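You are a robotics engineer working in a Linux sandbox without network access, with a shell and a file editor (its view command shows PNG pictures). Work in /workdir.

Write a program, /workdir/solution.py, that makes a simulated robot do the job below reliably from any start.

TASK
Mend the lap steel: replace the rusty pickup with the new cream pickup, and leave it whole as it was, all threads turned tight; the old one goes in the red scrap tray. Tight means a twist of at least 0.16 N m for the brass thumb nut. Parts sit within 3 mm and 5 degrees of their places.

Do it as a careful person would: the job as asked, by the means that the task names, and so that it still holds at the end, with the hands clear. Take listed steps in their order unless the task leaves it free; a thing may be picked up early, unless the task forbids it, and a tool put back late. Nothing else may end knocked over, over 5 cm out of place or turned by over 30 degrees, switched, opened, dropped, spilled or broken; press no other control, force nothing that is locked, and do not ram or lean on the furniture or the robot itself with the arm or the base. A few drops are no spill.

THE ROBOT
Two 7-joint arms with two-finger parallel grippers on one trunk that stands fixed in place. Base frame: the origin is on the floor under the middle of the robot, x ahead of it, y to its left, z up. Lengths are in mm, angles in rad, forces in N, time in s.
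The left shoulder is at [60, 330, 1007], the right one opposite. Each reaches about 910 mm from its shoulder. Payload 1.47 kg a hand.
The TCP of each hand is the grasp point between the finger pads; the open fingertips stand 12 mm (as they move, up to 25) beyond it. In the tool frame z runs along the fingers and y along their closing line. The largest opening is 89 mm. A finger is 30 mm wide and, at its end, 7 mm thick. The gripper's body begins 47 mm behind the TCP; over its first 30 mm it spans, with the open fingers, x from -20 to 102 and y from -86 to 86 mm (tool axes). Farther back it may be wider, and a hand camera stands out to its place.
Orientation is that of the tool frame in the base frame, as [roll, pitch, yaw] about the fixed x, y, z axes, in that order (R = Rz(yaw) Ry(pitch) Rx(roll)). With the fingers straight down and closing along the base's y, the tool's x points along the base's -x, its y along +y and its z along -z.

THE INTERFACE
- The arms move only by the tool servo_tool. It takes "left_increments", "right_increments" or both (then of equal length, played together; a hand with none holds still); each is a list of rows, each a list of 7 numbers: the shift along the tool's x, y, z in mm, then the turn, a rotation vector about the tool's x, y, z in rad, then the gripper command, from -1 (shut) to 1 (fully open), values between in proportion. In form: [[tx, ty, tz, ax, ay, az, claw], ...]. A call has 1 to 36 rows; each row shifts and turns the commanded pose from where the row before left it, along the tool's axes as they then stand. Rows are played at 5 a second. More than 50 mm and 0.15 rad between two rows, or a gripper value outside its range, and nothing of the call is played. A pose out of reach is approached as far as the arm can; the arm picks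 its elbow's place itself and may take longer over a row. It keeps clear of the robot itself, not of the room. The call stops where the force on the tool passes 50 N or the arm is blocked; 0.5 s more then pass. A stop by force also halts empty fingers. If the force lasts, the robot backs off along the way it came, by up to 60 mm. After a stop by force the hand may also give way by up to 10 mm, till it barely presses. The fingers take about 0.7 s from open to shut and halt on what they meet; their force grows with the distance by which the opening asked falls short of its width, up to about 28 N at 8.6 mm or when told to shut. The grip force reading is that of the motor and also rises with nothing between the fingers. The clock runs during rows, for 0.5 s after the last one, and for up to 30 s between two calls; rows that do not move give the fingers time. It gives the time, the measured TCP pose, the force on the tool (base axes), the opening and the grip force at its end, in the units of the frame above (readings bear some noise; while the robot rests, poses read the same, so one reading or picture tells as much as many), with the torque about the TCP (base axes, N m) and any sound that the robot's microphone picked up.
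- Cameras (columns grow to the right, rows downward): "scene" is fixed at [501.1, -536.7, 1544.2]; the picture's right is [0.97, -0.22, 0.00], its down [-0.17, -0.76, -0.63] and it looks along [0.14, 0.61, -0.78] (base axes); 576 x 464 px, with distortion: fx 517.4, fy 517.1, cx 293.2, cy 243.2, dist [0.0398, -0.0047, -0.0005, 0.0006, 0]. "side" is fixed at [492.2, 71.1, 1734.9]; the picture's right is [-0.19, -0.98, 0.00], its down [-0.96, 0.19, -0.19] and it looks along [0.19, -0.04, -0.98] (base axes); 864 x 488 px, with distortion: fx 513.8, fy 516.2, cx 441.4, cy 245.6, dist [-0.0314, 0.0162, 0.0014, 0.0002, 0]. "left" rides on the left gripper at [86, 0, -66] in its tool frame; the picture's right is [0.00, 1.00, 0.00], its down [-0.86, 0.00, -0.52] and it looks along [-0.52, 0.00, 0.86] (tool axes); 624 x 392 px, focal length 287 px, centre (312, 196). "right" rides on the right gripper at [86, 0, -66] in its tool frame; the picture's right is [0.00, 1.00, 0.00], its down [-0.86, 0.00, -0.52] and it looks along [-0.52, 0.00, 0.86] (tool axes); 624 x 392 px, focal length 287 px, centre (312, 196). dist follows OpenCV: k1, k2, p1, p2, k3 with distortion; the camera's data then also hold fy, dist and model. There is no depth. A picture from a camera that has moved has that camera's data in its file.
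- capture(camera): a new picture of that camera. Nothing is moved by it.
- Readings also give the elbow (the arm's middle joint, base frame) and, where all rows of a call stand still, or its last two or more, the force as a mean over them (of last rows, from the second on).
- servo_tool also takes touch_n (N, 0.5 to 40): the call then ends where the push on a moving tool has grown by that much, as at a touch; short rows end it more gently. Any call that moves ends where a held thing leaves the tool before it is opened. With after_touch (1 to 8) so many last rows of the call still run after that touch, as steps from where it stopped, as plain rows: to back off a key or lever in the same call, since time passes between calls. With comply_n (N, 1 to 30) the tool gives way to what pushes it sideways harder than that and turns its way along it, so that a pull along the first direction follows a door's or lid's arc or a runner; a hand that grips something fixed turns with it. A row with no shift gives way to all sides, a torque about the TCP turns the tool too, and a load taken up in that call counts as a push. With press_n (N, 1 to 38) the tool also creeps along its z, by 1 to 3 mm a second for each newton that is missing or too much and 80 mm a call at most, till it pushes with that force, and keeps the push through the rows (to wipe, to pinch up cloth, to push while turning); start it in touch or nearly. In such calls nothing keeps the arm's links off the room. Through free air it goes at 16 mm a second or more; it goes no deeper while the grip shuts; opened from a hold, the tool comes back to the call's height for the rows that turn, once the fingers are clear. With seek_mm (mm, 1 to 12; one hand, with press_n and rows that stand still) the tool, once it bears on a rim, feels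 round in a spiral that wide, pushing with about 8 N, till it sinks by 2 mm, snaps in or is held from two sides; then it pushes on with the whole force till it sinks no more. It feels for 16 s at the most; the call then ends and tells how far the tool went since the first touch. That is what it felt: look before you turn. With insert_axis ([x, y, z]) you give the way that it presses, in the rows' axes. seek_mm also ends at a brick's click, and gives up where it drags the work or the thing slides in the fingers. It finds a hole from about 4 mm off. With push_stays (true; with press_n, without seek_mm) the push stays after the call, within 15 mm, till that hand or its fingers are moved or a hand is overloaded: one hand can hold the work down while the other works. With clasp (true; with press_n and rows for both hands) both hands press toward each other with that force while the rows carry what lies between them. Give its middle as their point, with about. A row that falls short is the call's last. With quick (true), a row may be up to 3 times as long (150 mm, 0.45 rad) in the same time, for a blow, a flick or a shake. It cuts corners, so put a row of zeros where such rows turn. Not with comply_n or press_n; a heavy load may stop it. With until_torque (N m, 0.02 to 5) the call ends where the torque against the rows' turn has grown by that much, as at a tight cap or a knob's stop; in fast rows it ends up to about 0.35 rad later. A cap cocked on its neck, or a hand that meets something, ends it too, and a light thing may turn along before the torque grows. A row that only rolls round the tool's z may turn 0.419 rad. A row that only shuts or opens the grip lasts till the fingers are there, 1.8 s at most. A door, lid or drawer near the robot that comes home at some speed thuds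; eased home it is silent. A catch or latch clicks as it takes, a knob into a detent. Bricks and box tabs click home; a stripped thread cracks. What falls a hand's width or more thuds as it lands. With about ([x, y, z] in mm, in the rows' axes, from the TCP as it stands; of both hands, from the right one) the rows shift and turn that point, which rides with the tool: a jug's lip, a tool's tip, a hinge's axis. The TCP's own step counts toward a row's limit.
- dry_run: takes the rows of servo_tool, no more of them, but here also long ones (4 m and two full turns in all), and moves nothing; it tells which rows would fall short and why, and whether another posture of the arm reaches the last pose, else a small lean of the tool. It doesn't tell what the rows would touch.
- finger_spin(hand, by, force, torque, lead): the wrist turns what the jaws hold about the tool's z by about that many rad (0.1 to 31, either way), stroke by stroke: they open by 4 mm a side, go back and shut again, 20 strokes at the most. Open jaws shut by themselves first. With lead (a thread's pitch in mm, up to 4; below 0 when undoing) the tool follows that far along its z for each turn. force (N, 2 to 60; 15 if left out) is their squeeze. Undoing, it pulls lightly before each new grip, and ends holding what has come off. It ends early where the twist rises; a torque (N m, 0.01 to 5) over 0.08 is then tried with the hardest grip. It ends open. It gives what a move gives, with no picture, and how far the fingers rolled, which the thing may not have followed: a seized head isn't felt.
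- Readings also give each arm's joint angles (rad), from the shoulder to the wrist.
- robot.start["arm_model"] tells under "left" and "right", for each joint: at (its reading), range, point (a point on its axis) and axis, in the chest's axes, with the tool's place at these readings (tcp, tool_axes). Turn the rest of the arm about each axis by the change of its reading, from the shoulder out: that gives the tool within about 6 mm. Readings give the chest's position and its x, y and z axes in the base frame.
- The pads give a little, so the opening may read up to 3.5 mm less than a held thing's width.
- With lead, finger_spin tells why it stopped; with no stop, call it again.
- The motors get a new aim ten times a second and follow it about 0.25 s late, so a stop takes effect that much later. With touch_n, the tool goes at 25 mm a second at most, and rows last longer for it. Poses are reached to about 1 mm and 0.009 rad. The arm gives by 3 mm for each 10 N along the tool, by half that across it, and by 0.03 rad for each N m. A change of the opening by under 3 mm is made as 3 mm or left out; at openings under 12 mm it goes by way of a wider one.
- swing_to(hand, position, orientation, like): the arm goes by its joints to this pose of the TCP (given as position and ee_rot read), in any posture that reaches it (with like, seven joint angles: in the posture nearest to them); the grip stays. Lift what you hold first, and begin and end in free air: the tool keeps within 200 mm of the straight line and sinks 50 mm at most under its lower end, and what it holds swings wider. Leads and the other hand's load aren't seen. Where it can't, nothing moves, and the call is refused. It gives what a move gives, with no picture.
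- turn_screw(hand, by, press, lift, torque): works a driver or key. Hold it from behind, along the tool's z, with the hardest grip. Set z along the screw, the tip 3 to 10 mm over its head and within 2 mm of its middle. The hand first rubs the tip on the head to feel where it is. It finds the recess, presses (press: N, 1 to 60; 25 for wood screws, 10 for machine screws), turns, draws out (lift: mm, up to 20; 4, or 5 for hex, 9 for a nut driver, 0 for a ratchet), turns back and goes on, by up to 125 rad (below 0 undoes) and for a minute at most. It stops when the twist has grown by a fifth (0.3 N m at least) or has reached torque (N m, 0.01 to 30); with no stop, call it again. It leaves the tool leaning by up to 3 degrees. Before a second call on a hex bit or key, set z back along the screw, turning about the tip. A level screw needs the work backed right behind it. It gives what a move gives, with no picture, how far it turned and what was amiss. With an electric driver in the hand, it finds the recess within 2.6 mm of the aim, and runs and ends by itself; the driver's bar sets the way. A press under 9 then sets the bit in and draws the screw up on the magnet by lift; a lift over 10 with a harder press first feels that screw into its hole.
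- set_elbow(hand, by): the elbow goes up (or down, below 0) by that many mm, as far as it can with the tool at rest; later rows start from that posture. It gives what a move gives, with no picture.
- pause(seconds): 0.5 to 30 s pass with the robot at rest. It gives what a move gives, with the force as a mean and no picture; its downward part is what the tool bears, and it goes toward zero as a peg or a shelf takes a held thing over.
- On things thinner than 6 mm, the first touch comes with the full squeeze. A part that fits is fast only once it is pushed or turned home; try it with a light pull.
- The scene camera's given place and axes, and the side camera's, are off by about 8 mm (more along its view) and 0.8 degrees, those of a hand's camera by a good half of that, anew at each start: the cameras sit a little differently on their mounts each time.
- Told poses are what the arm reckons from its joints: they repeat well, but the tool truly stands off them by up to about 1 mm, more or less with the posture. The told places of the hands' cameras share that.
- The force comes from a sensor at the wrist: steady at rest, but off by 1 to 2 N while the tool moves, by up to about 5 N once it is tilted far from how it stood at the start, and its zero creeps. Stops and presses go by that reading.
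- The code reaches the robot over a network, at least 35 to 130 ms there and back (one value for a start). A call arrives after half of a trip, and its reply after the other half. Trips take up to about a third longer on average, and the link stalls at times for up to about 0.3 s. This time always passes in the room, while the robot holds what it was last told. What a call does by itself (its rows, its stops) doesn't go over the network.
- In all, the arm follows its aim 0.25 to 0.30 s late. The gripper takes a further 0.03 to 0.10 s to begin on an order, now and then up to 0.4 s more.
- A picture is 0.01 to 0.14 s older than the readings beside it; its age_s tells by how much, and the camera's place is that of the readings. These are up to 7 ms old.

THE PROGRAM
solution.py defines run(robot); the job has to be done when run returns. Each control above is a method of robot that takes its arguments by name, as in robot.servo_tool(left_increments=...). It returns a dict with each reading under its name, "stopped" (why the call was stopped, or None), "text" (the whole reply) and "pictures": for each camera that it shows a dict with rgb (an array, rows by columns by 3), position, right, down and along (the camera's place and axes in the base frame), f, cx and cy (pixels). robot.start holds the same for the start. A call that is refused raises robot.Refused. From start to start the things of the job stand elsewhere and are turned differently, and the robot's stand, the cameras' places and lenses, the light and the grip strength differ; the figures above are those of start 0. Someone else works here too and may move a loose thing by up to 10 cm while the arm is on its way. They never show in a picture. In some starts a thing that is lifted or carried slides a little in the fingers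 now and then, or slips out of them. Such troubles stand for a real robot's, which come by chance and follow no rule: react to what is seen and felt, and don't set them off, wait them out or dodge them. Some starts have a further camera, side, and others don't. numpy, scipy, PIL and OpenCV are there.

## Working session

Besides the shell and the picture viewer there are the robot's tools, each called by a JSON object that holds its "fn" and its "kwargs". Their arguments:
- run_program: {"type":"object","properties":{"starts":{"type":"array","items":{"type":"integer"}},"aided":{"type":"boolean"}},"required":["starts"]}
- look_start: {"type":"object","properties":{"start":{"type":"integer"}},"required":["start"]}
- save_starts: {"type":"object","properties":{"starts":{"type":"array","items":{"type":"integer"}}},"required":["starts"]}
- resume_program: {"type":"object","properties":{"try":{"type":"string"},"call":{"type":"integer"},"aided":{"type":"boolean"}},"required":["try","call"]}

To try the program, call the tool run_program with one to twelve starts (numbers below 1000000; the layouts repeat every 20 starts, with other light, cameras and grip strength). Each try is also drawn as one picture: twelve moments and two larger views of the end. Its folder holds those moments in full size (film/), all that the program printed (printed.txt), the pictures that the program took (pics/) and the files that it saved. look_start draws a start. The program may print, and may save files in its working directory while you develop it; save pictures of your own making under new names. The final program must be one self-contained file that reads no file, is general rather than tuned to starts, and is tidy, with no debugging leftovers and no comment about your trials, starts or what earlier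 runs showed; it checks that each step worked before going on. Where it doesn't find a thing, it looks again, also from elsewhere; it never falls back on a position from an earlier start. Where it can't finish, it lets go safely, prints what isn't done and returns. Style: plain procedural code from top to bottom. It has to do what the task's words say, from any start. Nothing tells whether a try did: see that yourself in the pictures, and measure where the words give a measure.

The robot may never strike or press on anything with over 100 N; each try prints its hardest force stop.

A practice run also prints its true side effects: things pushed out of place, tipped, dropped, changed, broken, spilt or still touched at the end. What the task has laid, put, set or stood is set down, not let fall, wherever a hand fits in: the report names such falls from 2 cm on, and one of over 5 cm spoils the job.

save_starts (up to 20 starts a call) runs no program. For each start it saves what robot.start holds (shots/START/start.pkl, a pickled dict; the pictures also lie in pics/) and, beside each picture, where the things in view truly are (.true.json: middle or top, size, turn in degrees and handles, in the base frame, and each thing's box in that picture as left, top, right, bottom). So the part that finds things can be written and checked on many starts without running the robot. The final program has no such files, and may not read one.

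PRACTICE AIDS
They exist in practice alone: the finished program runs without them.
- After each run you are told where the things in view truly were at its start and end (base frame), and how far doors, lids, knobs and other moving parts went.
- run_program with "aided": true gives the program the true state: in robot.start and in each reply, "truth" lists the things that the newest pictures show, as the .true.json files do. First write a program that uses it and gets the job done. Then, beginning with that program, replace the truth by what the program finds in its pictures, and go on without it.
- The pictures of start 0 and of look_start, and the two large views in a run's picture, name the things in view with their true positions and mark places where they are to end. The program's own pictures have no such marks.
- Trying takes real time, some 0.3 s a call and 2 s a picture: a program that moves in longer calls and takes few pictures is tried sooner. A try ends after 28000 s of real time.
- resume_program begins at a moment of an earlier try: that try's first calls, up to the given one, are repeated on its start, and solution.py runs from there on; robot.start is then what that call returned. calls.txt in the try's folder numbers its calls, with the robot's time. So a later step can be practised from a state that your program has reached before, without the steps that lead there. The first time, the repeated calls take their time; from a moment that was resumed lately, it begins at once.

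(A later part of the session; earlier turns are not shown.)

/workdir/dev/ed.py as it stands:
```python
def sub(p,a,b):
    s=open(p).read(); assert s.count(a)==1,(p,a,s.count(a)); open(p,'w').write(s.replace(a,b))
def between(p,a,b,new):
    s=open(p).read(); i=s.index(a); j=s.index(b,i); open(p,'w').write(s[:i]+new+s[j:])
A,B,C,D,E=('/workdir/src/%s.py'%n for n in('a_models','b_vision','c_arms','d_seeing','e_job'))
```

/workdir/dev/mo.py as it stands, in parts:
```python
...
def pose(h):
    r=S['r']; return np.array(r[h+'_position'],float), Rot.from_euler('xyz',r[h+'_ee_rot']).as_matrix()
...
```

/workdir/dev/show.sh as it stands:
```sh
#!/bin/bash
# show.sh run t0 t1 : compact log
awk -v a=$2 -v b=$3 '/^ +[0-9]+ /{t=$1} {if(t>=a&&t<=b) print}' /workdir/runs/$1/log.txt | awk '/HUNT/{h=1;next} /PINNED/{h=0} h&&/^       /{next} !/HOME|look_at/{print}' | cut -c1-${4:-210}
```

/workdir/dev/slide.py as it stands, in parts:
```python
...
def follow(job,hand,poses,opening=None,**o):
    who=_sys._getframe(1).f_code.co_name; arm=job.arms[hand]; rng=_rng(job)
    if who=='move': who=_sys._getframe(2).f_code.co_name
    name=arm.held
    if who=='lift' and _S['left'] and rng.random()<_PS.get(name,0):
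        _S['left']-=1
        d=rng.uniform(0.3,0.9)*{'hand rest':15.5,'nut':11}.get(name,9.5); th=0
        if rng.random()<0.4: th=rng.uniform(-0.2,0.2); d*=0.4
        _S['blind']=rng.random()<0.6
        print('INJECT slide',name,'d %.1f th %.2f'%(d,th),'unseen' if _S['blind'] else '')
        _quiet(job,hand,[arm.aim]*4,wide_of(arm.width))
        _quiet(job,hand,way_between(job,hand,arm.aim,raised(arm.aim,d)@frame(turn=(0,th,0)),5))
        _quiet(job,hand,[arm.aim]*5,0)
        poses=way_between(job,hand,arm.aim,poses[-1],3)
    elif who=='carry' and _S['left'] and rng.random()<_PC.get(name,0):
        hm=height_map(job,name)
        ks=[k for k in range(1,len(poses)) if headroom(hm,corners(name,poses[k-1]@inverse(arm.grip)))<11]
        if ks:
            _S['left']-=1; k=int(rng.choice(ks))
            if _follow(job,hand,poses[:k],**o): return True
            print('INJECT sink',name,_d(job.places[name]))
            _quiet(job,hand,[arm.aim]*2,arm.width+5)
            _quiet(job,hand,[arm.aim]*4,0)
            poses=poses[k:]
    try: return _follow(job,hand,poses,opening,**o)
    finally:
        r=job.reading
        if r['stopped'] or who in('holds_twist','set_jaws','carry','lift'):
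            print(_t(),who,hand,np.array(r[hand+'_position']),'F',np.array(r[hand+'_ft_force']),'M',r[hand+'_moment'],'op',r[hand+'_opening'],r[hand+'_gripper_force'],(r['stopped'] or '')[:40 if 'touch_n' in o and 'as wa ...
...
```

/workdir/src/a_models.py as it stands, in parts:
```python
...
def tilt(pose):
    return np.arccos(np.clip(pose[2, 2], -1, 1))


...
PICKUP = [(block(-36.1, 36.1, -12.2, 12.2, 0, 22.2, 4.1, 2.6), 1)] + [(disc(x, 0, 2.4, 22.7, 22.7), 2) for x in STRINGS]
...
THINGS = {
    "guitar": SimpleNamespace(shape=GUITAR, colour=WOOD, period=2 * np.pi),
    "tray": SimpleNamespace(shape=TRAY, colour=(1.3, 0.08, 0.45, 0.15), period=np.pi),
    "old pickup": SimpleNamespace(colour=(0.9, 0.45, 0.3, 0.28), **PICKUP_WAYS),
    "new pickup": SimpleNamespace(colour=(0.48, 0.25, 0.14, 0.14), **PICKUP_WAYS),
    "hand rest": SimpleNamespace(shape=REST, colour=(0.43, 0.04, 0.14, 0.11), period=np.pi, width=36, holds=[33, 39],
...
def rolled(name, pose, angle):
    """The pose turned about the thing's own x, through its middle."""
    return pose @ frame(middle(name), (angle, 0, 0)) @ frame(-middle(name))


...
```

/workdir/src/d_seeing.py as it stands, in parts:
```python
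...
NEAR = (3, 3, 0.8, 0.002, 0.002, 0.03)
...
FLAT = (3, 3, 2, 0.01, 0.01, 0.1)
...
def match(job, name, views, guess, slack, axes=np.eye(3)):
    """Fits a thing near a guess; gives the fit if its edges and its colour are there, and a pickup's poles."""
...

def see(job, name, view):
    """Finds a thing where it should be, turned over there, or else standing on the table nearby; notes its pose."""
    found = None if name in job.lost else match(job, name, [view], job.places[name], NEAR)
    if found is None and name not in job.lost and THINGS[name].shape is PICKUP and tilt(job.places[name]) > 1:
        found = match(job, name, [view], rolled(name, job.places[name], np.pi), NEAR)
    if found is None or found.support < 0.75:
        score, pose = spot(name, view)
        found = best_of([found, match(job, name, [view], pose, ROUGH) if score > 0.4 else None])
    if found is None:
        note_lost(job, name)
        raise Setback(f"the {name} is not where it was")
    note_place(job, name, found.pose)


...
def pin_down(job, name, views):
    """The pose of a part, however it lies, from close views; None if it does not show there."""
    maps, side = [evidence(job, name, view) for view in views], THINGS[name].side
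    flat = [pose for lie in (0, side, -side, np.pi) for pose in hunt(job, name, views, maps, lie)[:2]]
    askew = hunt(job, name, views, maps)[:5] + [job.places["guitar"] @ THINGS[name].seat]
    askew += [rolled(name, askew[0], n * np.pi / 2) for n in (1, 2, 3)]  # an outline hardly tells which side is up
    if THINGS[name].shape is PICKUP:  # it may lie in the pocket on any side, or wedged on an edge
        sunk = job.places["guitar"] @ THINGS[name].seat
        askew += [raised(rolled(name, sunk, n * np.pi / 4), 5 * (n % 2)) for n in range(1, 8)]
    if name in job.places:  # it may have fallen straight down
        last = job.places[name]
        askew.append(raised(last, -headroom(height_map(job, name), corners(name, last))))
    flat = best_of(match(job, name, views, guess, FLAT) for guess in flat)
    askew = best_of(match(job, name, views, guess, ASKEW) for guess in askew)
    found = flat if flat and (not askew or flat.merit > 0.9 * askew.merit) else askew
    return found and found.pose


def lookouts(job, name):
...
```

```bash
cd /workdir && dev/show.sh 048_start230 370 490 200 | head -90; echo =====; dev/show.sh 048_start233 330 420 200 | head -50
```

```text
  382 carry right [ 594.4 -198.6  818.2] F [-0.2 -0.1  0.6] M [-0.01, -0.02, 0.0] op 0.0 21.0 
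Could not yet put the old pickup in the tray: the old pickup slipped from the fingers.
  384 set_jaws right [ 594.7 -198.7  818.2] F [-0.3 -0.2  0.3] M [0.02, -0.04, 0.0] op 40.9 0.1 
  399 PINNED old pickup (array([ 571.5, -112.9,  752.6]), np.float64(180.0)) ([572.0, -113.0, 752.0], 90)
  399 SQUARE right old pickup None
  399 SQUARE left old pickup None
  399 ANYGRIP old pickup [ 571.5 -112.9  763.9  180.    -0.1    7. ] right [ 570.  -101.2  765.8  179.9   25.8   97. ] 72 0.2s
  412 LOOK 30 right approach
       fit old pickup [ 572.4 -114.6  762.5  180.    -0.1    7.2] moved 2.4 sup 0.90 merit 100 marks -1.00 col 0.95 | true [572.0, -113.0, 740.0] -11.0 90
  416 set_jaws right [ 571.3 -103.   763.9] F [-0.2  0.2  1. ] M [0.01, -0.01, 0.01] op 71.9 27.5 
  418 LOOK 31 right lift
       fit old pickup [ 572.9 -113.6  776.8  178.9   -0.1    7.3] moved 0.8 sup 0.74 merit 54 marks -1.00 col 0.95 | true [573.0, -113.0, 754.0] 46.0 90
       fit old pickup [ 572.9 -114.8  775.8  172.9   -0.4    6.9] moved 0.9 sup 0.77 merit 62 marks -1.00 col 0.94 | true [573.0, -113.0, 754.0] 46.0 90
  418 INHAND lift old pickup True change [ 0.4 -0.6 -0.3 -1.   0.2 -0.2] err [ 0.  -0.8 -0.5] tilt 179 90
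  425 carry right [563.4 -42.4 807.8] F [0.3 0.  0.7] M [0.18, 0.11, -0.05] op 71.9 28.2 
  425 LOOK 32 right put_on_table
       fit old pickup [ 564.9  -44.3  796.5  -93.1   -0.1 -151.3] moved 0.8 sup 1.00 merit 114 marks -1.00 col 0.95 | true [570.0, -53.0, 786.0] -61.0 179
       fit old pickup [ 565.   -44.7  796.1  -96.    -0.  -151.2] moved 1.2 sup 1.00 merit 114 marks -1.00 col 0.95 | true [570.0, -53.0, 786.0] -61.0 179
  425 INHAND put_on_table old pickup True change [-0.2 -0.1  0.7 -0.8 -0.3 -0. ] err [ 0.3 -1.3 -2.1] tilt 93 179
  432 lower right [562.5 -41.4 761.1] F [0.1 0.5 1.7] M [0.11, 0.15, -0.07] op 71.9 27.8 stopped in row 13 (right hand): the forc
  432 LOWER old pickup gap -2.7 aside [-0.1  0.5]
  433 set_jaws right [562.6 -41.4 761.1] F [0.4 0.3 1.3] M [0.13, 0.1, -0.07] op 88.8 0.0 
  435 LOOK 33 right release
       fit old pickup [ 563.7  -43.3  749.6  -91.6   -0.2 -151.4] moved 0.6 sup 0.99 merit 124 marks -1.00 col 0.91 | true [569.0, -52.0, 740.0] -61.0 180
  435 SQUARE right old pickup None
  435 SQUARE left old pickup None
  435 ANYGRIP old pickup [ 563.7  -43.3  749.6  -91.6   -0.2 -151.4] right [573.6 -61.4 763.7 179.8  17.2 -61.5] 72 0.2s
  441 LOOK 34 right approach
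       NO  old pickup [ 562.4  -40.7  750.4  -91.6   -0.2 -150.8] moved 3.0 sup 0.69 merit 67 marks 0.02 col -1.00 | true [569.0, -52.0, 740.0] -61.0 180
       fit old pickup [ 573.2  -60.1  749.8   88.4   -0.2 -150.8] moved 3.5 sup 0.97 merit 119 marks -1.00 col 0.85 | true [569.0, -52.0, 740.0] -61.0 180
  441 SQUARE right old pickup None
  441 SQUARE left old pickup None
  441 ANYGRIP old pickup [ 573.2  -60.1  749.8   88.4   -0.2 -150.8] right [ 563.1  -42.   764.5 -179.8   17.2  119.2] 72 0.2s
  450 LOOK 35 right approach
       NO  old pickup [ 574.1  -62.5  749.5   88.4   -0.2 -151.8] moved 2.5 sup 0.72 merit 79 marks 0.15 col -1.00 | true [569.0, -52.0, 740.0] -61.0 180
       fit old pickup [ 563.6  -42.9  750.2  -91.6   -0.2 -151.8] moved 3.0 sup 0.97 merit 117 marks -1.00 col 0.89 | true [569.0, -52.0, 740.0] -61.0 180
  450 SQUARE right old pickup None
  450 SQUARE left old pickup None
  450 ANYGRIP old pickup [ 563.6  -42.9  750.2  -91.6   -0.2 -151.8] right [573.4 -61.1 764.3 179.8  17.2 -61.9] 72 0.2s
  459 LOOK 36 right approach
       NO  old pickup [ 562.5  -40.8  750.5  -91.6   -0.2 -150.9] moved 2.4 sup 0.69 merit 70 marks 0.06 col -1.00 | true [569.0, -52.0, 740.0] -61.0 180
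       fit old pickup [ 573.3  -60.2  749.9   88.4   -0.2 -150.9] moved 2.9 sup 0.98 merit 120 marks -1.00 col 0.85 | true [569.0, -52.0, 740.0] -61.0 180
  459 SQUARE right old pickup None
  459 SQUARE left old pickup None
  459 ANYGRIP old pickup [ 573.3  -60.2  749.9   88.4   -0.2 -150.9] right [ 563.3  -42.1  764.7 -179.8   17.2  119.2] 72 0.2s
  468 LOOK 37 right approach
       NO  old pickup [ 574.4  -62.3  749.5   88.4   -0.2 -151.6] moved 2.4 sup 0.75 merit 89 marks 0.26 col -1.00 | true [569.0, -52.0, 740.0] -61.0 180
       fit old pickup [ 563.8  -42.8  750.1  -91.6   -0.2 -151.5] moved 2.9 sup 0.94 merit 111 marks -1.00 col 0.89 | true [569.0, -52.0, 740.0] -61.0 180
  468 SQUARE right old pickup None
  468 SQUARE left old pickup None
  468 ANYGRIP old pickup [ 563.8  -42.8  750.1  -91.6   -0.2 -151.5] right [573.7 -61.  764.3 179.8  17.2 -61.6] 72 0.2s
  476 LOOK 38 right approach
       NO  old pickup [ 562.4  -41.1  750.5  -91.6   -0.2 -150.7] moved 2.3 sup 0.69 merit 69 marks 0.04 col -1.00 | true [569.0, -52.0, 740.0] -61.0 180
       fit old pickup [ 573.3  -60.5  749.9   88.4   -0.2 -150.8] moved 2.7 sup 0.97 merit 119 marks -1.00 col 0.85 | true [569.0, -52.0, 740.0] -61.0 180
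  476 SQUARE right old pickup None
  476 SQUARE left old pickup None
  476 ANYGRIP old pickup [ 573.3  -60.5  749.9   88.4   -0.2 -150.8] right [ 563.2  -42.4  764.7 -179.8   17.2  119.3] 72 0.2s
  486 LOOK 39 right approach
       NO  old pickup [ 574.5  -62.5  749.5   88.4   -0.2 -151.6] moved 2.4 sup 0.72 merit 79 marks 0.13 col -1.00 | true [569.0, -52.0, 740.0] -61.0 180
       fit old pickup [ 563.9  -43.   750.2  -91.6   -0.2 -151.6] moved 2.9 sup 0.97 merit 117 marks -1.00 col 0.88 | true [569.0, -52.0, 740.0] -61.0 180
Could not yet put the old pickup in the tray: the old pickup cannot be brought where it belongs.
  490 SQUARE right old pickup None
  490 SQUARE left old pickup None
  490 ANYGRIP old pickup [ 563.9  -43.   750.2  -91.6   -0.2 -151.6] right [573.8 -61.2 764.3 179.8  17.2 -61.7] 72 0.2s
=====
  334 carry left [ 595.2 -100.9  817.9] F [-0.3  0.4  0. ] M [-0.06, -0.06, 0.0] op 0.0 21.5 
Could not yet put the old pickup in the tray: the old pickup slipped from the fingers.
  336 set_jaws left [ 594.9 -100.8  817.4] F [-0.3  0.3  0. ] M [-0.05, -0.06, 0.01] op 41.1 0.0 
  352 PINNED old pickup (array([606.2,  24.3, 753.5]), np.float64(180.0)) ([606.0, 26.0, 752.0], 90)
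  352 SQUARE right old pickup None
  352 SQUARE left old pickup None
  352 ANYGRIP old pickup [ 606.2   24.3  764.8 -179.8   -0.1  -17.2] left [ 602.7   13.1  766.7 -179.9   25.8 -107.1] 72 0.2s
  369 LOOK 25 left approach
       fit old pickup [ 607.    26.6  763.5 -179.8   -0.1  -16.1] moved 2.8 sup 0.89 merit 89 marks -1.00 col 0.88 | true [606.0, 26.0, 740.0] 78.0 90
  374 set_jaws left [604.5  15.6 766. ] F [0.  0.3 0.2] M [-0.04, -0.02, 0.01] op 72.1 28.1 
  376 LOOK 26 left lift
       fit old pickup [ 608.4   26.9  777.6 -178.7   -0.2  -16.1] moved 0.9 sup 0.99 merit 119 marks -1.00 col 0.89 | true [607.0, 26.0, 754.0] 74.0 90
       fit old pickup [ 608.3   27.1  777.3 -176.    -0.2  -16.1] moved 1.1 sup 1.00 merit 121 marks -1.00 col 0.87 | true [607.0, 26.0, 754.0] 74.0 90
  376 INHAND lift old pickup True change [0.2 0.3 0.8 1.2 0.2 0. ] err [1.5 1.2 0.2] tilt 179 90
  381 carry left [567.   66.9 806.9] F [-0.4  0.5 -1.8] M [-0.13, 0.02, 0.09] op 72.1 27.7 
  381 LOOK 27 left put_on_table
       fit old pickup [565.5  63.3 796.4  91.   -0.2 -28.9] moved 0.4 sup 1.00 merit 120 marks -1.00 col 0.96 | true [560.0, 54.0, 784.0] 61.0 178
       fit old pickup [565.4  63.3 796.6  92.6  -0.3 -28.9] moved 0.6 sup 1.00 merit 122 marks -1.00 col 0.95 | true [560.0, 54.0, 784.0] 61.0 178
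  381 INHAND put_on_table old pickup True change [-0.   0.2  0.3  1.1 -0.1  0.2] err [-0.  -0.6  0.2] tilt 91 178
  388 lower left [567.4  66.2 762.5] F [-0.3  0.5  0.2] M [-0.03, 0.05, 0.05] op 72.1 27.7 stopped in row 13 (left hand): the force
  388 LOWER old pickup gap -1.2 aside [ 0.5 -0.7]
  389 set_jaws left [567.4  66.2 762.5] F [-0.2  0.4 -0.4] M [-0.07, 0.0, 0.05] op 88.7 0.0 
  391 LOOK 28 left release
       fit old pickup [565.4  62.7 751.3  91.   -0.1 -28.9] moved 0.8 sup 1.00 merit 130 marks -1.00 col 0.92 | true [560.0, 54.0, 740.0] 61.0 180
  391 SQUARE right old pickup None
  391 SQUARE left old pickup None
  391 ANYGRIP old pickup [565.4  62.7 751.3  91.   -0.1 -28.9] left [ 553.8   41.8  766.3 -179.9   25.8 -118.8] 72 0.2s
  397 LOOK 29 left approach
       NO  old pickup [566.2  63.3 751.7  91.   -0.1 -28.5] moved 1.0 sup 0.67 merit 64 marks 0.00 col -1.00 | true [560.0, 54.0, 740.0] 61.0 180
       fit old pickup [555.6  43.8 751.3 -89.   -0.1 -28.5] moved 1.5 sup 0.98 merit 126 marks -1.00 col 0.84 | true [560.0, 54.0, 740.0] 61.0 180
  397 SQUARE right old pickup None
  397 SQUARE left old pickup None
  397 ANYGRIP old pickup [555.6  43.8 751.3 -89.   -0.1 -28.5] left [567.   64.8 766.7 179.9  25.8  61.4] 72 0.2s
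  407 LOOK 30 left approach
       NO  old pickup [555.   44.2 751.2 -89.   -0.1 -29.4] moved 0.7 sup 0.69 merit 72 marks 0.03 col -1.00 | true [560.0, 54.0, 740.0] 61.0 180
       fit old pickup [565.9  63.6 751.6  91.   -0.1 -29.3] moved 0.6 sup 0.99 merit 128 marks -1.00 col 0.87 | true [560.0, 54.0, 740.0] 61.0 180
  407 SQUARE right old pickup None
  407 SQUARE left old pickup None
  407 ANYGRIP old pickup [565.9  63.6 751.6  91.   -0.1 -29.3] left [ 554.2   42.8  766.6 -179.9   25.8 -119.2] 72 0.2s
  416 LOOK 31 left approach
       NO  old pickup [566.1  63.8 751.7  91.   -0.1 -28.6] moved 0.3 sup 0.68 merit 70 marks 0.00 col -1.00 | true [560.0, 54.0, 740.0] 61.0 180
       fit old pickup [555.5  44.3 751.4 -89.   -0.1 -28.6] moved 0.9 sup 1.00 merit 130 marks -1.00 col 0.83 | true [560.0, 54.0, 740.0] 61.0 180
  416 SQUARE right old pickup None
  416 SQUARE left old pickup None
  416 ANYGRIP old pickup [555.5  44.3 751.4 -89.   -0.1 -28.6] left [566.9  65.2 766.7 179.9  25.8  61.3] 72 0.2s
```

```bash
cd /workdir && python3 - <<'E'
import sys; sys.path.insert(0,'dev')
from ed import *
sub(D,'''def see(job, name, view):
    """Finds a thing where it should be, turned over there, or else standing on the table nearby; notes its pose."""
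    found = None if name in job.lost else match(job, name, [view], job.places[name], NEAR)
    if found is None and name not in job.lost and THINGS[name].shape is PICKUP and tilt(job.places[name]) > 1:
        found = match(job, name, [view], rolled(name, job.places[name], np.pi), NEAR)
''','''def match_any_roll(job, name, views, guess):
    """A pickup's long faces look alike: fits the roll whose poles show, or else the next one that hides them."""
    fits = [match(job, name, views, rolled(name, guess, n * np.pi / 2), FLAT) for n in range(4)]
    return max(filter(None, fits), key=lambda found: found.marks.sum() * (len(found.marks) > 10), default=None)


def see(job, name, view):
    """Finds a thing where it should be, or else standing on the table nearby; notes its pose."""
    if name in job.lost:
        found = None
    elif THINGS[name].shape is PICKUP and tilt(job.places[name]) > 1:
        found = match_any_roll(job, name, [view], job.places[name])
    else:
        found = match(job, name, [view], job.places[name], NEAR)
''')
sub(D,'''    found = flat if flat and (not askew or flat.merit > 0.9 * askew.merit) else askew
''','''    found = flat if flat and (not askew or flat.merit > 0.9 * askew.merit) else askew
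    if found and THINGS[name].shape is PICKUP:
        found = match_any_roll(job, name, views, found.pose) or found
''')
sub('/workdir/dev/slide.py',"    name=arm.held\n","    if who=='<genexpr>': who='lift' if not getattr(_sys._getframe(2),'f_locals',{}).get('_') else 'relift'\n    name=arm.held\n")
E
cat dev/t.py; cat dev/rust_test.py | head -50
```

```text
import sys,pickle,glob,json,time
for _f in sorted(glob.glob('/workdir/src/*.py')): exec(open(_f).read())
np.set_printoptions(precision=2,suppress=True,linewidth=170)
X0=np.load('/workdir/dev/x0.npy'); M0=frame(X0[:3],X0[3:6]/100)
NAMES={'new cream pickup':'new pickup','rusty pickup':'old pickup','chrome hand rest':'hand rest','brass thumb nut':'nut','red scrap tray':'tray'}
def tool_of(r,h='left'): return frame(r[h+'_position'],Rotation.from_euler('xyz',r[h+'_ee_rot']).as_matrix())
def tposes(truth):
    out={}
    for t in truth or []:
        if t['name'] in NAMES:
            out[NAMES[t['name']]]=frame([*t['centre'][:2],t['foot_top_z'][0]],[0,0,np.radians(t['yaw']+(0 if t['name']=='red scrap tray' else 90))])
    return out
def load(f,M=None):
    d=pickle.load(open(f,'rb')); h=d.get('hand','left')
    v=make_view(d['pic'],np.eye(4) if M is None else M,d['r'][h+'_opening'] if h in ('left','right') else None); v.rgb=d['pic']['rgb']; v.truth=tposes(d['truth']); v.name=f; v.r=d['r']
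    return v
def draw(v,fits,s=2,txt=''):
    im=cv2.resize(v.rgb[:,:,::-1],None,fx=s,fy=s,interpolation=cv2.INTER_CUBIC)
    c,_=cv2.findContours(cv2.resize(v.blind,None,fx=s,fy=s),cv2.RETR_LIST,cv2.CHAIN_APPROX_NONE); cv2.drawContours(im,c,-1,(255,0,255),1)
    for name,f in fits:
        P=edge_points(THINGS[name].shape,f.pose,v)[0]
        for Q,col in ((P,(0,0,255)),(getattr(f,'points',P[:0]),(0,255,0))):
            for a in project(v,apply(f.pose,Q)): cv2.circle(im,tuple(np.round((a+0.5)*s-0.5).astype(int)),1,col,-1 if s>1 else 1)
    cv2.putText(im,v.name[-24:]+' '+txt,(5,16),0,0.5,(0,255,255),1)
    return im
def sheet(ims,cols,out='/workdir/v/m1.png'):
    H=max(i.shape[0] for i in ims);W=max(i.shape[1] for i in ims)
    ims=[cv2.copyMakeBorder(i,0,H-i.shape[0],0,W-i.shape[1],0) for i in ims]
    while len(ims)%cols: ims.append(ims[0]*0)
    cv2.imwrite(out,np.vstack([np.hstack(ims[r:r+cols]) for r in range(0,len(ims),cols)]))
def desc(T): return np.r_[T[:3,3],np.degrees(Rotation.from_matrix(T[:3,:3]).as_euler('xyz'))]
def job_of(f):
    d=pickle.load(open(f,'rb'))
    job=SimpleNamespace(places=d['places'],lost=d['lost'],doubted=set(),seated=d['seated'],worker=d['worker'],reading=d['r'],arms={h:SimpleNamespace(**a) for h,a in d['arms'].items()},bare=np.unpackbits(d['bare'])[:PLAN[...,0].size].reshape(PLAN.shape[:2])>0)
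    h=d['hand']; return job,load(f,job.arms[h].mount if h in HANDS else None),h
exec(open('/workdir/dev/t.py').read())
cases=pickle.load(open('dev/rust_cases.pkl','rb')); N='old pickup'
for run,ids,pose,c,tl in cases[int(sys.argv[1])::2]:
    V=[]
    for i in ids:
        job,v,h=job_of(f'{run}/p{i:03}.pkl'); V.append(v)
    job.lost.add(N); maps=[evidence(job,N,v) for v in V]
    t=time.time(); P=pin_down(job,N,V); t=time.time()-t
    H=[p for lie in (0,np.pi/2,None) for p in hunt(job,N,V,maps,lie)[:2]]
    hd=min([np.linalg.norm(middle(N,p)-c) for p in H],default=99)
    ok=P is not None and np.linalg.norm(middle(N,P)-c)<3.5
    print('ok ' if ok else 'BAD',run,ids,c,tl,'hunt %.1f'%hd,P is not None and (middle(N,P).round(1),np.degrees(tilt(P)).round()),'%.1fs'%t,flush=True)
```

```bash
cd /workdir; ls; ls dev src good; wc -l src/*; cat dev/build.sh
```

```text
__pycache__
dev
good
pics
runs
shots
solution.py
src
src_v1
start0
tool_sum.py
v
dev:
_resume.py
an6.py
ba.py
base.py
build.sh
col.py
e1.py
e2.py
e3.py
e4.py
e5.py
e6.py
e7.py
e8.py
e9.py
ed.py
f1.py
full.py
g1.py
g2.py
g3.py
geo.py
inject.py
log.py
mkresume.py
mo.py
mont.py
ortho.py
p.py
rust_cases.pkl
rust_data.py
rust_feat.py
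rust_test.py
sheet209.png
show.sh
slide.py
t.py
t1.py
t2.py
t3.py
t4.py
t5.py
t6.py
t7.py
t8.py
torture.py
verbose.py
x0.npy
x1.py
x2.py

good:
src_v1
v1.py

src:
a_models.py
b_vision.py
c_arms.py
d_seeing.py
e_job.py
  201 src/a_models.py
  224 src/b_vision.py
  204 src/c_arms.py
  358 src/d_seeing.py
  492 src/e_job.py
 1479 total
#!/bin/bash
cd /workdir; cat src/a_models.py src/b_vision.py src/c_arms.py src/d_seeing.py src/e_job.py "$@" > solution.py && python3 -m py_compile solution.py && wc -l solution.py
```

```bash
cd /workdir; cat src/a_models.py src/b_vision.py
```

```text
"""Swaps the lap steel's rusty pickup for the cream one.

Nut off, hand rest off, old pickup into the tray; then new pickup, hand rest and nut on again.
Things are found by their colour and placed exactly by laying a model's edges on the picture of a
hand camera. Poses are 4 x 4 matrices in the base frame; lengths are in mm, angles in rad.
"""
from contextlib import suppress
from functools import cache
from itertools import product
from types import SimpleNamespace

import cv2
import numpy as np
from scipy.optimize import least_squares
from scipy.spatial import ConvexHull
from scipy.spatial.transform import Rotation

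TABLE = 740.0
UP = np.array([0.0, 0.0, 1.0])


class Setback(Exception):
    """A step did not work and may be tried again."""


# ---------------------------------------------------------------- frames

def frame(place=(0, 0, 0), turn=(0, 0, 0)):
    """A pose from a place and a rotation (matrix or rotation vector)."""
    pose = np.eye(4)
    pose[:3, :3] = turn if np.ndim(turn) == 2 else Rotation.from_rotvec(turn).as_matrix()
    pose[:3, 3] = place
    return pose


def inverse(pose):
    return np.linalg.inv(pose)


def apply(pose, points):
    return np.asarray(points) @ pose[:3, :3].T + pose[:3, 3]


def raised(pose, height):
    return frame(height * UP) @ pose


def rotation_vector(pose):
    return Rotation.from_matrix(pose[:3, :3]).as_rotvec()


def distance(a, b):
    return np.linalg.norm(a[:3, 3] - b[:3, 3])


def angle_between(a, b):
    return np.linalg.norm(rotation_vector(inverse(a) @ b))


def heading(pose):
    return np.arctan2(pose[1, 0], pose[0, 0])


def roll_of(pose):
    """The part of a rotation that goes round z."""
    return np.arctan2(pose[1, 0] - pose[0, 1], pose[0, 0] + pose[1, 1])


def tilt(pose):
    return np.arccos(np.clip(pose[2, 2], -1, 1))


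def wrap(angle, period=2 * np.pi):
    return (angle + period / 2) % period - period / 2


# ---------------------------------------------------------------- the things
# A shape is a list of (convex solid, material), lowest first; a solid is an array of its corners.
# Edges within one material are not looked for, nor are those of material 0, which only hides.

def block(x0, x1, y0, y1, z0, z1, corner=0.0, bevel=0.0):
    """A box with rounded upright edges and bevelled level ones."""
    arc = np.linspace(0, np.pi / 2, 7)
    points = []
    for inset, rise in ((bevel, 0), (0.3 * bevel, 0.3 * bevel), (0, bevel)):
        radius = max(corner - inset, 0)
        points += [(x + sx * (radius * np.cos(a) - radius - inset), y + sy * (radius * np.sin(a) - radius - inset), z)
                   for x, sx in ((x0, -1), (x1, 1)) for y, sy in ((y0, -1), (y1, 1))
                   for z in (z0 + rise, z1 - rise) for a in arc]
    return np.unique(np.round(points, 3), axis=0)


def disc(x, y, radius, z0, z1):
    return block(x - radius, x + radius, y - radius, y + radius, z0, z1, radius)


def body_piece(stations):
    """A stretch of the guitar's body, from (place along it, half width) pairs."""
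    return np.array([(side * (half - inset), y - inset * (y > 100), z) for y, half in stations
                     for side in (-1, 1) for z, inset in ((0, 1.5), (-1.5, 0), (-40, 0), (-42, 2))])


def sheet_piece(profile):
    """A stretch of the hand rest's bent sheet, from (place along it, height) pairs."""
    return np.array([(x, y, z) for x, z in profile for y in (-18.1, 18.1)])


STRINGS = 10.5 * (np.arange(6) - 2.5)
BOUT = ((-100, 69.1), (-55, 80.9), (-40, 84.5), (-25, 86.4), (55, 86.4), (66, 85), (80, 81.4), (92, 76.3),
        (102, 68.9), (109, 59.5), (113.6, 45), (115.1, 22.5))
NECK = ((-100, 69.1), (-140, 57.9), (-170, 53.3), (-200, 50), (-280, 44.5), (-400, 38.6), (-540, 38), (-678, 42))
BEND = np.array([(39 + r * np.cos(a), 16 + r * np.sin(a)) for a in np.linspace(0, np.pi / 2, 5) for r in (7, 9)])

# The guitar's origin is the middle of the pocket's mouth, with y toward the bridge.
GUITAR = ([(body_piece(BOUT), 1)]
          + [(body_piece(NECK[n:n + 2]), 1) for n in range(len(NECK) - 1)]
          + [(block(-29.3 + n / 4, 29.3 - n / 4, -155.7 - 95 * n, -60.7 - 95 * n, 0, 2.6), 2) for n in range(5)]
          + [(block(-36.9, 36.9, 46, 88.1, 0, 2.4), 3)]
          + [(disc(x, 74.1, 1.65, 2.4, 2.4), 4) for x in STRINGS]
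          + [(block(-38, 38, 40, 50, 0, 15), 0)]
          + [(disc(x, 0, 3, 0, 10), 0) for x in (-64, 64)]
          + [(disc(x, 62, 9.6, 0, 12), 5) for x in (-61.1, 61.1)])
# The other origins are the middles of the things' feet, with x along their length.
PICKUP = [(block(-36.1, 36.1, -12.2, 12.2, 0, 22.2, 4.1, 2.6), 1)] + [(disc(x, 0, 2.4, 22.7, 22.7), 2) for x in STRINGS]
REST = ([(block(46, 75.3, -18.1, 18.1, 0, 2, 4) * (side, 1, 1), 1) for side in (-1, 1)]
        + [(disc(x, 0, 3, 2, 2), 2) for x in (-64, 64)]
        + [(sheet_piece(profile) * (side, 1, 1), 1) for side in (-1, 1)
           for profile in (((46, 0), (48, 0), (46, 16), (48, 16)), BEND)]
        + [(sheet_piece(((-40, 23), (-40, 25), (40, 23), (40, 25))), 1)])
NUT = [(disc(0, 0, 9.1, 0, 3.4), 1), (disc(0, 0, 5, 3.4, 27), 1), (disc(0, 0, 12.1, 27, 37.1), 1)]
TRAY = [(np.vstack([block(-68, 68, -48, 48, 0, 0, 7), block(-70, 70, -50, 50, 26, 31, 8.5, 2.4)]), 1)]
TRAY_WALLS = [wall * (side, side, 1) for side in (-1, 1)
              for wall in (block(66, 70, -50, 50, 0, 31), block(-70, 70, 46, 50, 0, 31))]
POCKET_MOUTH, POCKET_DEPTH = block(-37, 37, -13, 13, 0, 0), 10


def skin(pieces, count):
    """Points spread evenly over the faces of convex solids, and their normals, each as long as its share of area."""
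    hulls = [ConvexHull(piece) for piece in pieces if np.linalg.matrix_rank(piece - piece[0], 0.01) == 3]
    triangles = np.vstack([hull.points[hull.simplices] for hull in hulls])
    normals = np.vstack([hull.equations[:, :3] for hull in hulls])
    areas = np.linalg.norm(np.cross(triangles[:, 1] - triangles[:, 0], triangles[:, 2] - triangles[:, 0]), axis=1) / 2
    picks = np.searchsorted(np.cumsum(areas), (np.arange(count) + 0.5) * areas.sum() / count)
    shares = np.random.default_rng(0).dirichlet((1, 1, 1), count)
    return (triangles[picks] * shares[..., None]).sum(1), normals[picks] * areas.sum() / count


# A colour is log(red / green) and log(green / blue), less those of the table's top, and their spreads.
TEAL, WOOD = (0, 0, 0.17, 0.2), (0.88, 0.38, 0.22, 0.2)
# A part is held by its width, with the TCP at one of its holds above its foot. It rights itself from a tilt up
# to steady; on its side it lies rolled by side. Its pinches are the other ways to take it: the closing axis, the
# width there and the point between the pads.
PICKUP_WAYS = dict(shape=PICKUP, period=np.pi, width=24, holds=[36.5], seat=frame(-POCKET_DEPTH * UP),
                   steady=0.45, side=np.pi / 2,
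                   pinches=[((1, 0, 0), 72, (0, 0, 11))]
                   + [(axis, width, (x, 0, 11)) for axis, width in (((0, 1, 0), 24), (UP, 22)) for x in (-20, 0, 20)])
THINGS = {
    "guitar": SimpleNamespace(shape=GUITAR, colour=WOOD, period=2 * np.pi),
    "tray": SimpleNamespace(shape=TRAY, colour=(1.3, 0.08, 0.45, 0.15), period=np.pi),
    "old pickup": SimpleNamespace(colour=(0.9, 0.45, 0.3, 0.28), **PICKUP_WAYS),
    "new pickup": SimpleNamespace(colour=(0.48, 0.25, 0.14, 0.14), **PICKUP_WAYS),
    "hand rest": SimpleNamespace(shape=REST, colour=(0.43, 0.04, 0.14, 0.11), period=np.pi, width=36, holds=[33, 39],
                                 seat=frame(), steady=0.2, side=np.pi / 2,
                                 pinches=[((0, 1, 0), 36, (x, 0, 21)) for x in (-30, 0, 30)]),
    "nut": SimpleNamespace(shape=NUT, colour=(0.62, 0.7, 0.28, 0.3), period=0, width=24, holds=[49.5],
                           seat=frame((-64, 0, 2)), steady=0.08, side=1.47,
                           pinches=[(UP, 37, (0, 0, 18.5))]
                           + [((np.cos(a), np.sin(a), 0), 24, (0, 0, 31)) for a in np.arange(16) * np.pi / 16]),
}
PARTS = ("old pickup", "new pickup", "hand rest", "nut")


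def solids(name, pose=np.eye(4)):
    pieces = TRAY_WALLS if name == "tray" else [solid for solid, _ in THINGS[name].shape]
    return [apply(pose, piece) for piece in pieces]


@cache
def own_corners(name):
    return np.vstack(solids(name))


def corners(name, pose=np.eye(4)):
    return apply(pose, own_corners(name))


def middle(name, pose=np.eye(4)):
    points = corners(name)
    return apply(pose, (points.min(0) + points.max(0)) / 2)


def rolled(name, pose, angle):
    """The pose turned about the thing's own x, through its middle."""
    return pose @ frame(middle(name), (angle, 0, 0)) @ frame(-middle(name))


def twin(name, pose, like):
    """The same pose of a symmetric thing, turned about its own z to be nearest to another pose."""
    between, period = inverse(pose) @ like, THINGS[name].period
    turn = roll_of(between)
    return pose @ frame(turn=(turn - wrap(turn, period) if period else turn) * UP)


# ---------------------------------------------------------------- pictures

CAMERA_ON_TOOL = frame((86.43, 0, -66.85), [[0, -0.85636, -0.51638], [1, 0, 0], [0, -0.51638, 0.85636]])


def fingertip(opening):
    """How far the fingers reach beyond the TCP."""
    return 24.5 - 12.5 * (opening / 89) ** 3


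def finger_solids(opening, margin=0.0):
    tip, gap = fingertip(opening) + margin, opening / 2 - 0.7 * margin
    pieces = (block(-15 - margin, 15 + margin, gap, gap + 7.5 + 1.7 * margin, -20, tip),
              block(-15, 15, gap, gap + 15, -20, tip - 8),
              block(-18, 18, gap, gap + 21, -45, tip - 24), block(-18, 18, gap + 10, 80, -55, tip - 60))
    return [piece * (1, side, 1) for piece in pieces for side in (-1, 1)]


def make_view(picture, mount=np.eye(4), opening=None):
    """A picture as lightness and colour against the table's top, with its camera and blind parts."""
    rgb, f, cx, cy = (picture[key] for key in ("rgb", "f", "cx", "cy"))
    if "dist" in picture:
        lens = np.array([[f, 0, cx], [0, picture.get("fy", f), cy], [0, 0, 1]])
        ideal = np.array([[f, 0, cx], [0, f, cy], [0, 0, 1]])
        rgb = cv2.undistort(rgb, lens, np.array(picture["dist"], float), None, ideal)
    logs = np.log(cv2.GaussianBlur(rgb.astype(np.float32), (0, 0), 0.7) + 6)
    colour = np.dstack([logs.mean(2), logs[..., 0] - logs[..., 1], logs[..., 1] - logs[..., 2]])
    top = colour[(colour[..., 1] < -0.2) & (colour[..., 0] > 3.6)]
    colour -= np.median(top, axis=0) if len(top) > 500 else np.float32([4.5, -0.41, 0])
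    told = frame(picture["position"], np.array([picture[key] for key in ("right", "down", "along")]).T)
    view = SimpleNamespace(colour=colour, f=f, centre=np.array([cx, cy]), told=told, camera=told @ mount,
                           tool=told @ inverse(CAMERA_ON_TOOL), blind=np.zeros(rgb.shape[:2], np.uint8))
    if opening is not None:
        for solid in finger_solids(opening, 1.5):
            paint(view.blind, view, apply(view.tool, solid), 255)
    return view


def project(view, points, camera=None):
    seen = apply(inverse(view.camera if camera is None else camera), points)
    return seen[..., :2] / np.maximum(seen[..., 2:], 1) * view.f + view.centre


def fill_hull(canvas, pixels, value):
    """Fills the convex hull of the pixels and gives the indices of its corners."""
    hull = cv2.convexHull(pixels.astype(np.float32), returnPoints=False).ravel()
    cv2.fillConvexPoly(canvas, np.round(pixels[hull] * 16).astype(np.int32), value, shift=4)
    return hull


def paint(canvas, view, solid, value):
    if apply(inverse(view.camera), solid)[:, 2].min() > 15:
        return fill_hull(canvas, project(view, solid), value)
    return None


def sample(image, pixels, outside=0, method=cv2.INTER_LINEAR):
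    return cv2.remap(image, pixels.astype(np.float32), None, method, borderValue=(outside,) * 4)


def likeness(view, colour):
    """From 0 to 1 for each pixel: how well it matches the colour."""
    away = (((view.colour[..., 1:] - np.float32(colour[:2])) / np.float32(colour[2:])) ** 2).sum(2)
    return 1 / (1 + away ** 2)


def render(shape, pose, view):
    """For each pixel the number of the solid that it shows (255: hidden), and the solids' outlines."""
    layer = np.zeros_like(view.blind)
    eye = apply(inverse(pose), view.camera[:3, 3])
    hulls = []
    for n, (solid, _) in enumerate(shape):
        turned_away = np.ptp(solid[:, 2]) == 0 and eye[2] - solid[0, 2] < 0.3 * np.linalg.norm(eye - solid[0])
        hulls.append(None if turned_away else paint(layer, view, apply(pose, solid), n + 1))
    return np.maximum(layer, view.blind), hulls


def material_table(shape):
    return np.array([0] + [material for _, material in shape] + [0] * (255 - len(shape)))


def edge_points(shape, pose, view):
    """Points along those edges of a shape that the view should show, their normals and materials."""
    layer, hulls = render(shape, pose, view)
    material_of = material_table(shape)
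    found = [np.zeros((0, 6))]
    for n, ((solid, material), hull) in enumerate(zip(shape, hulls)):
        if hull is None or not material:
            continue
        ring = solid[np.append(hull, hull[0])]
        sides = np.diff(project(view, apply(pose, ring)), axis=0)
        lengths = np.linalg.norm(sides, axis=1) + 1e-9
        ends = np.append(0, np.cumsum(lengths))
        at = np.arange(1e-10, min(ends[-1], 6000), 3.0)
        side = np.searchsorted(ends, at) - 1
        points = ring[side] + (ring[side + 1] - ring[side]) * ((at - ends[side]) / lengths[side])[:, None]
        normals = sides[side][:, ::-1] * (1, -1) / lengths[side, None]
        lines = project(view, apply(pose, points))[:, None] + normals[:, None] * np.array([[-3], [0], [2], [4]])
        across = sample(layer, lines, 255, cv2.INTER_NEAREST)
        on, beyond = across[:, 1], across[:, 2]
        keep = (across.max(1) < 255) & (beyond <= n) & (material_of[beyond] != material)
        keep &= (on <= n + 1) | (material_of[on] == material)
        found.append(np.c_[points, normals, np.full(len(at), material)][keep])
    found = np.vstack(found)
    return found[:, :3], found[:, 3:5], found[:, 5]


def edge_strength(view, pixels, normals, reach):
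    """How strongly the picture changes along each normal, in half-pixel steps out to the reach."""
    steps = np.arange(-2 * reach - 2, 2 * reach + 3) / 2
    lines = pixels[:, None] + normals[:, None] * steps[:, None]
    along = normals[:, None, ::-1] * (1, -1)
    profile = sum(sample(view.colour, lines + k * along, np.nan) for k in (-1, 0, 1)) / 3
    change = (profile[:, 4:] - profile[:, :-4]) * np.float32([0.5, 1, 0.7])
    return np.nan_to_num(np.linalg.norm(change, axis=2))


def nearest_edges(view, pixels, normals, width):
    """For each point, how many pixels along its normal a strong near edge lies, and its strength."""
    strength = edge_strength(view, pixels, normals, 5)
    before, middle, after = strength[:, :-2], strength[:, 1:-1], strength[:, 2:]
    at = np.arange(-9, 10) / 2
    merit = middle * ((middle >= before) & (middle > after)) * np.exp(-0.5 * (at / width) ** 2)
    best = np.arange(len(pixels)), merit.argmax(1)
    fraction = (after - before)[best] / (2 * (2 * middle - before - after)[best] + 1e-6)
    return at[best[1]] + np.clip(fraction, -1, 1) / 2, middle[best]


def nudged(pose, axes, change):
    """The pose shifted along the given axes and turned round them."""
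    turn = Rotation.from_rotvec(axes @ change[3:]).as_matrix()
    return frame(pose[:3, 3] + axes @ change[:3], turn @ pose[:3, :3])


def fit(shape, guess, views, slack, axes):
    """Lays a shape's edges on the pictures'. slack is how far off the guess may be along and round the axes.

    Two rounds of random trials get near; three of robust least squares finish. The support is the
    share of the shape's visible edges that the pictures bear out.
    """
    slack = np.asarray(slack, float) + 1e-6
    change = np.zeros(6)
    dice = np.random.default_rng(0)
    for spread, width in ((1, 2.5), (0.3, 1.2), (0, 2.5), (0, 1.5), (0, 1.2)):
        pose = nudged(guess, axes, change * slack)
        shifted = [nudged(guess, axes, (change + unit / 100) * slack) for unit in np.eye(6)]
        seen = []
        for view in views:
            points, normals, materials = edge_points(shape, pose, view)
            pixels = project(view, apply(pose, points))
            moves = np.array([project(view, apply(other, points)) for other in shifted]) - pixels
            if len(points):
                seen.append((view, pixels, normals, points, materials, 100 * (moves * normals).sum(2).T))
        if sum(len(item[1]) for item in seen) < 20:
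            return SimpleNamespace(pose=guess, support=0.0, merit=0.0)
        pixels, normals, points, materials, slopes = (np.concatenate(column) for column in list(zip(*seen))[1:])
        if spread:
            reach = int(min(70, 4 + 2.5 * spread * np.linalg.norm(slopes, axis=1).max()))
            strength = np.vstack([edge_strength(*item[:3], reach) for item in seen])
            strength = cv2.GaussianBlur(strength / (strength + 0.15), (0, 0), 2 * width, sigmaY=0.01)
            trials = dice.normal(size=(3000, 6)) * spread * dice.uniform(0, 1, (3000, 1)) ** 0.3
            columns = np.clip(np.round(2 * (slopes @ trials.T + reach)).astype(int), 0, 4 * reach)
            change = change + trials[np.take_along_axis(strength, columns, 1).mean(0).argmax()]
            continue
        offset, strength = np.hstack([nearest_edges(*item[:3], width) for item in seen])
        swell = 0.4 * (materials[:, None] == np.unique(materials))  # blur widens or narrows each material
        system = np.c_[slopes, swell]
        prior = np.append(change, np.zeros(swell.shape[1]))
        step = np.zeros(len(prior))
        for _ in range(8):
            weight = strength ** 2 / (strength ** 2 + 0.01) / (1 + ((offset - system @ step) / (0.4 * width)) ** 2)
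            step = np.linalg.solve(system.T @ (system * weight[:, None]) + np.eye(len(prior)),
                                   system.T @ (weight * offset) - prior)
        change = change + step[:6]
    good = (abs(offset - system @ step) < 1) & (strength > 0.07)
    targets = pixels + normals * (offset - swell @ step[6:])[:, None]
    return SimpleNamespace(pose=nudged(guess, axes, change * slack), support=good.mean(),
                           merit=good.sum() - (~good).sum(), marks=good[materials == 2],
                           points=points[good], normals=normals[good], targets=targets[good])


def colour_share(name, shape, pose, view):
    """How well the thing's place in the picture shows the thing's colour."""
    inside = material_table(shape)[render(shape, pose, view)[0]] == 1
    return likeness(view, THINGS[name].colour)[inside].mean() if inside.any() else 0.0


# ---------------------------------------------------------------- the table from above

CELL = 3.0
PLAN = np.dstack(np.meshgrid(np.arange(380, 1100, CELL), np.arange(-900, 1000, CELL)))


def cell_of(points):
    return (np.asarray(points)[..., :2] - PLAN[0, 0]) / CELL


def from_above(view, image, height):
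    """An image of this view as it would lie on a level plane; 0 where the camera does not see."""
    pixels = project(view, np.dstack([PLAN, np.full(PLAN.shape[:2], height)]))
    return sample(image * (view.blind == 0), np.clip(pixels, -10, 10000))


def spot(name, view):
    """Where the thing's colour and outline stand out most on the table: how much (up to 2), and the pose."""
    thing, points = THINGS[name], corners(name)
    level = frame((TABLE - points[:, 2].min()) * UP)
    height = TABLE + 0.65 * np.ptp(points[:, 2])
    contrast = from_above(view, likeness(view, thing.colour) - likeness(view, TEAL), height)
    radius = int(np.linalg.norm(points[:, :2], axis=1).max() / CELL) + 6
    best = 0.0, level
    for yaw in np.arange(0, thing.period or 0.01, min(0.17, 8 / radius)):
        pose = frame(turn=yaw * UP) @ level
        layer = np.zeros((2 * radius + 1,) * 2, np.uint8)
        for solid, material in thing.shape:
            fill_hull(layer, apply(pose, solid)[:, :2] / CELL + radius, 1 if material == 1 or name != "guitar" else 2)
        ring = cv2.dilate(layer, np.ones((11, 11))).astype(bool) & ~cv2.dilate(layer, np.ones((3, 3))).astype(bool)
        stencil = (layer == 1) / (layer == 1).sum() - ring / ring.sum()
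        _, score, _, (column, row) = cv2.minMaxLoc(cv2.filter2D(contrast, -1, stencil, borderType=cv2.BORDER_CONSTANT))
        if score > best[0]:
            best = score, frame((*PLAN[row, column], 0)) @ pose
    return best
```

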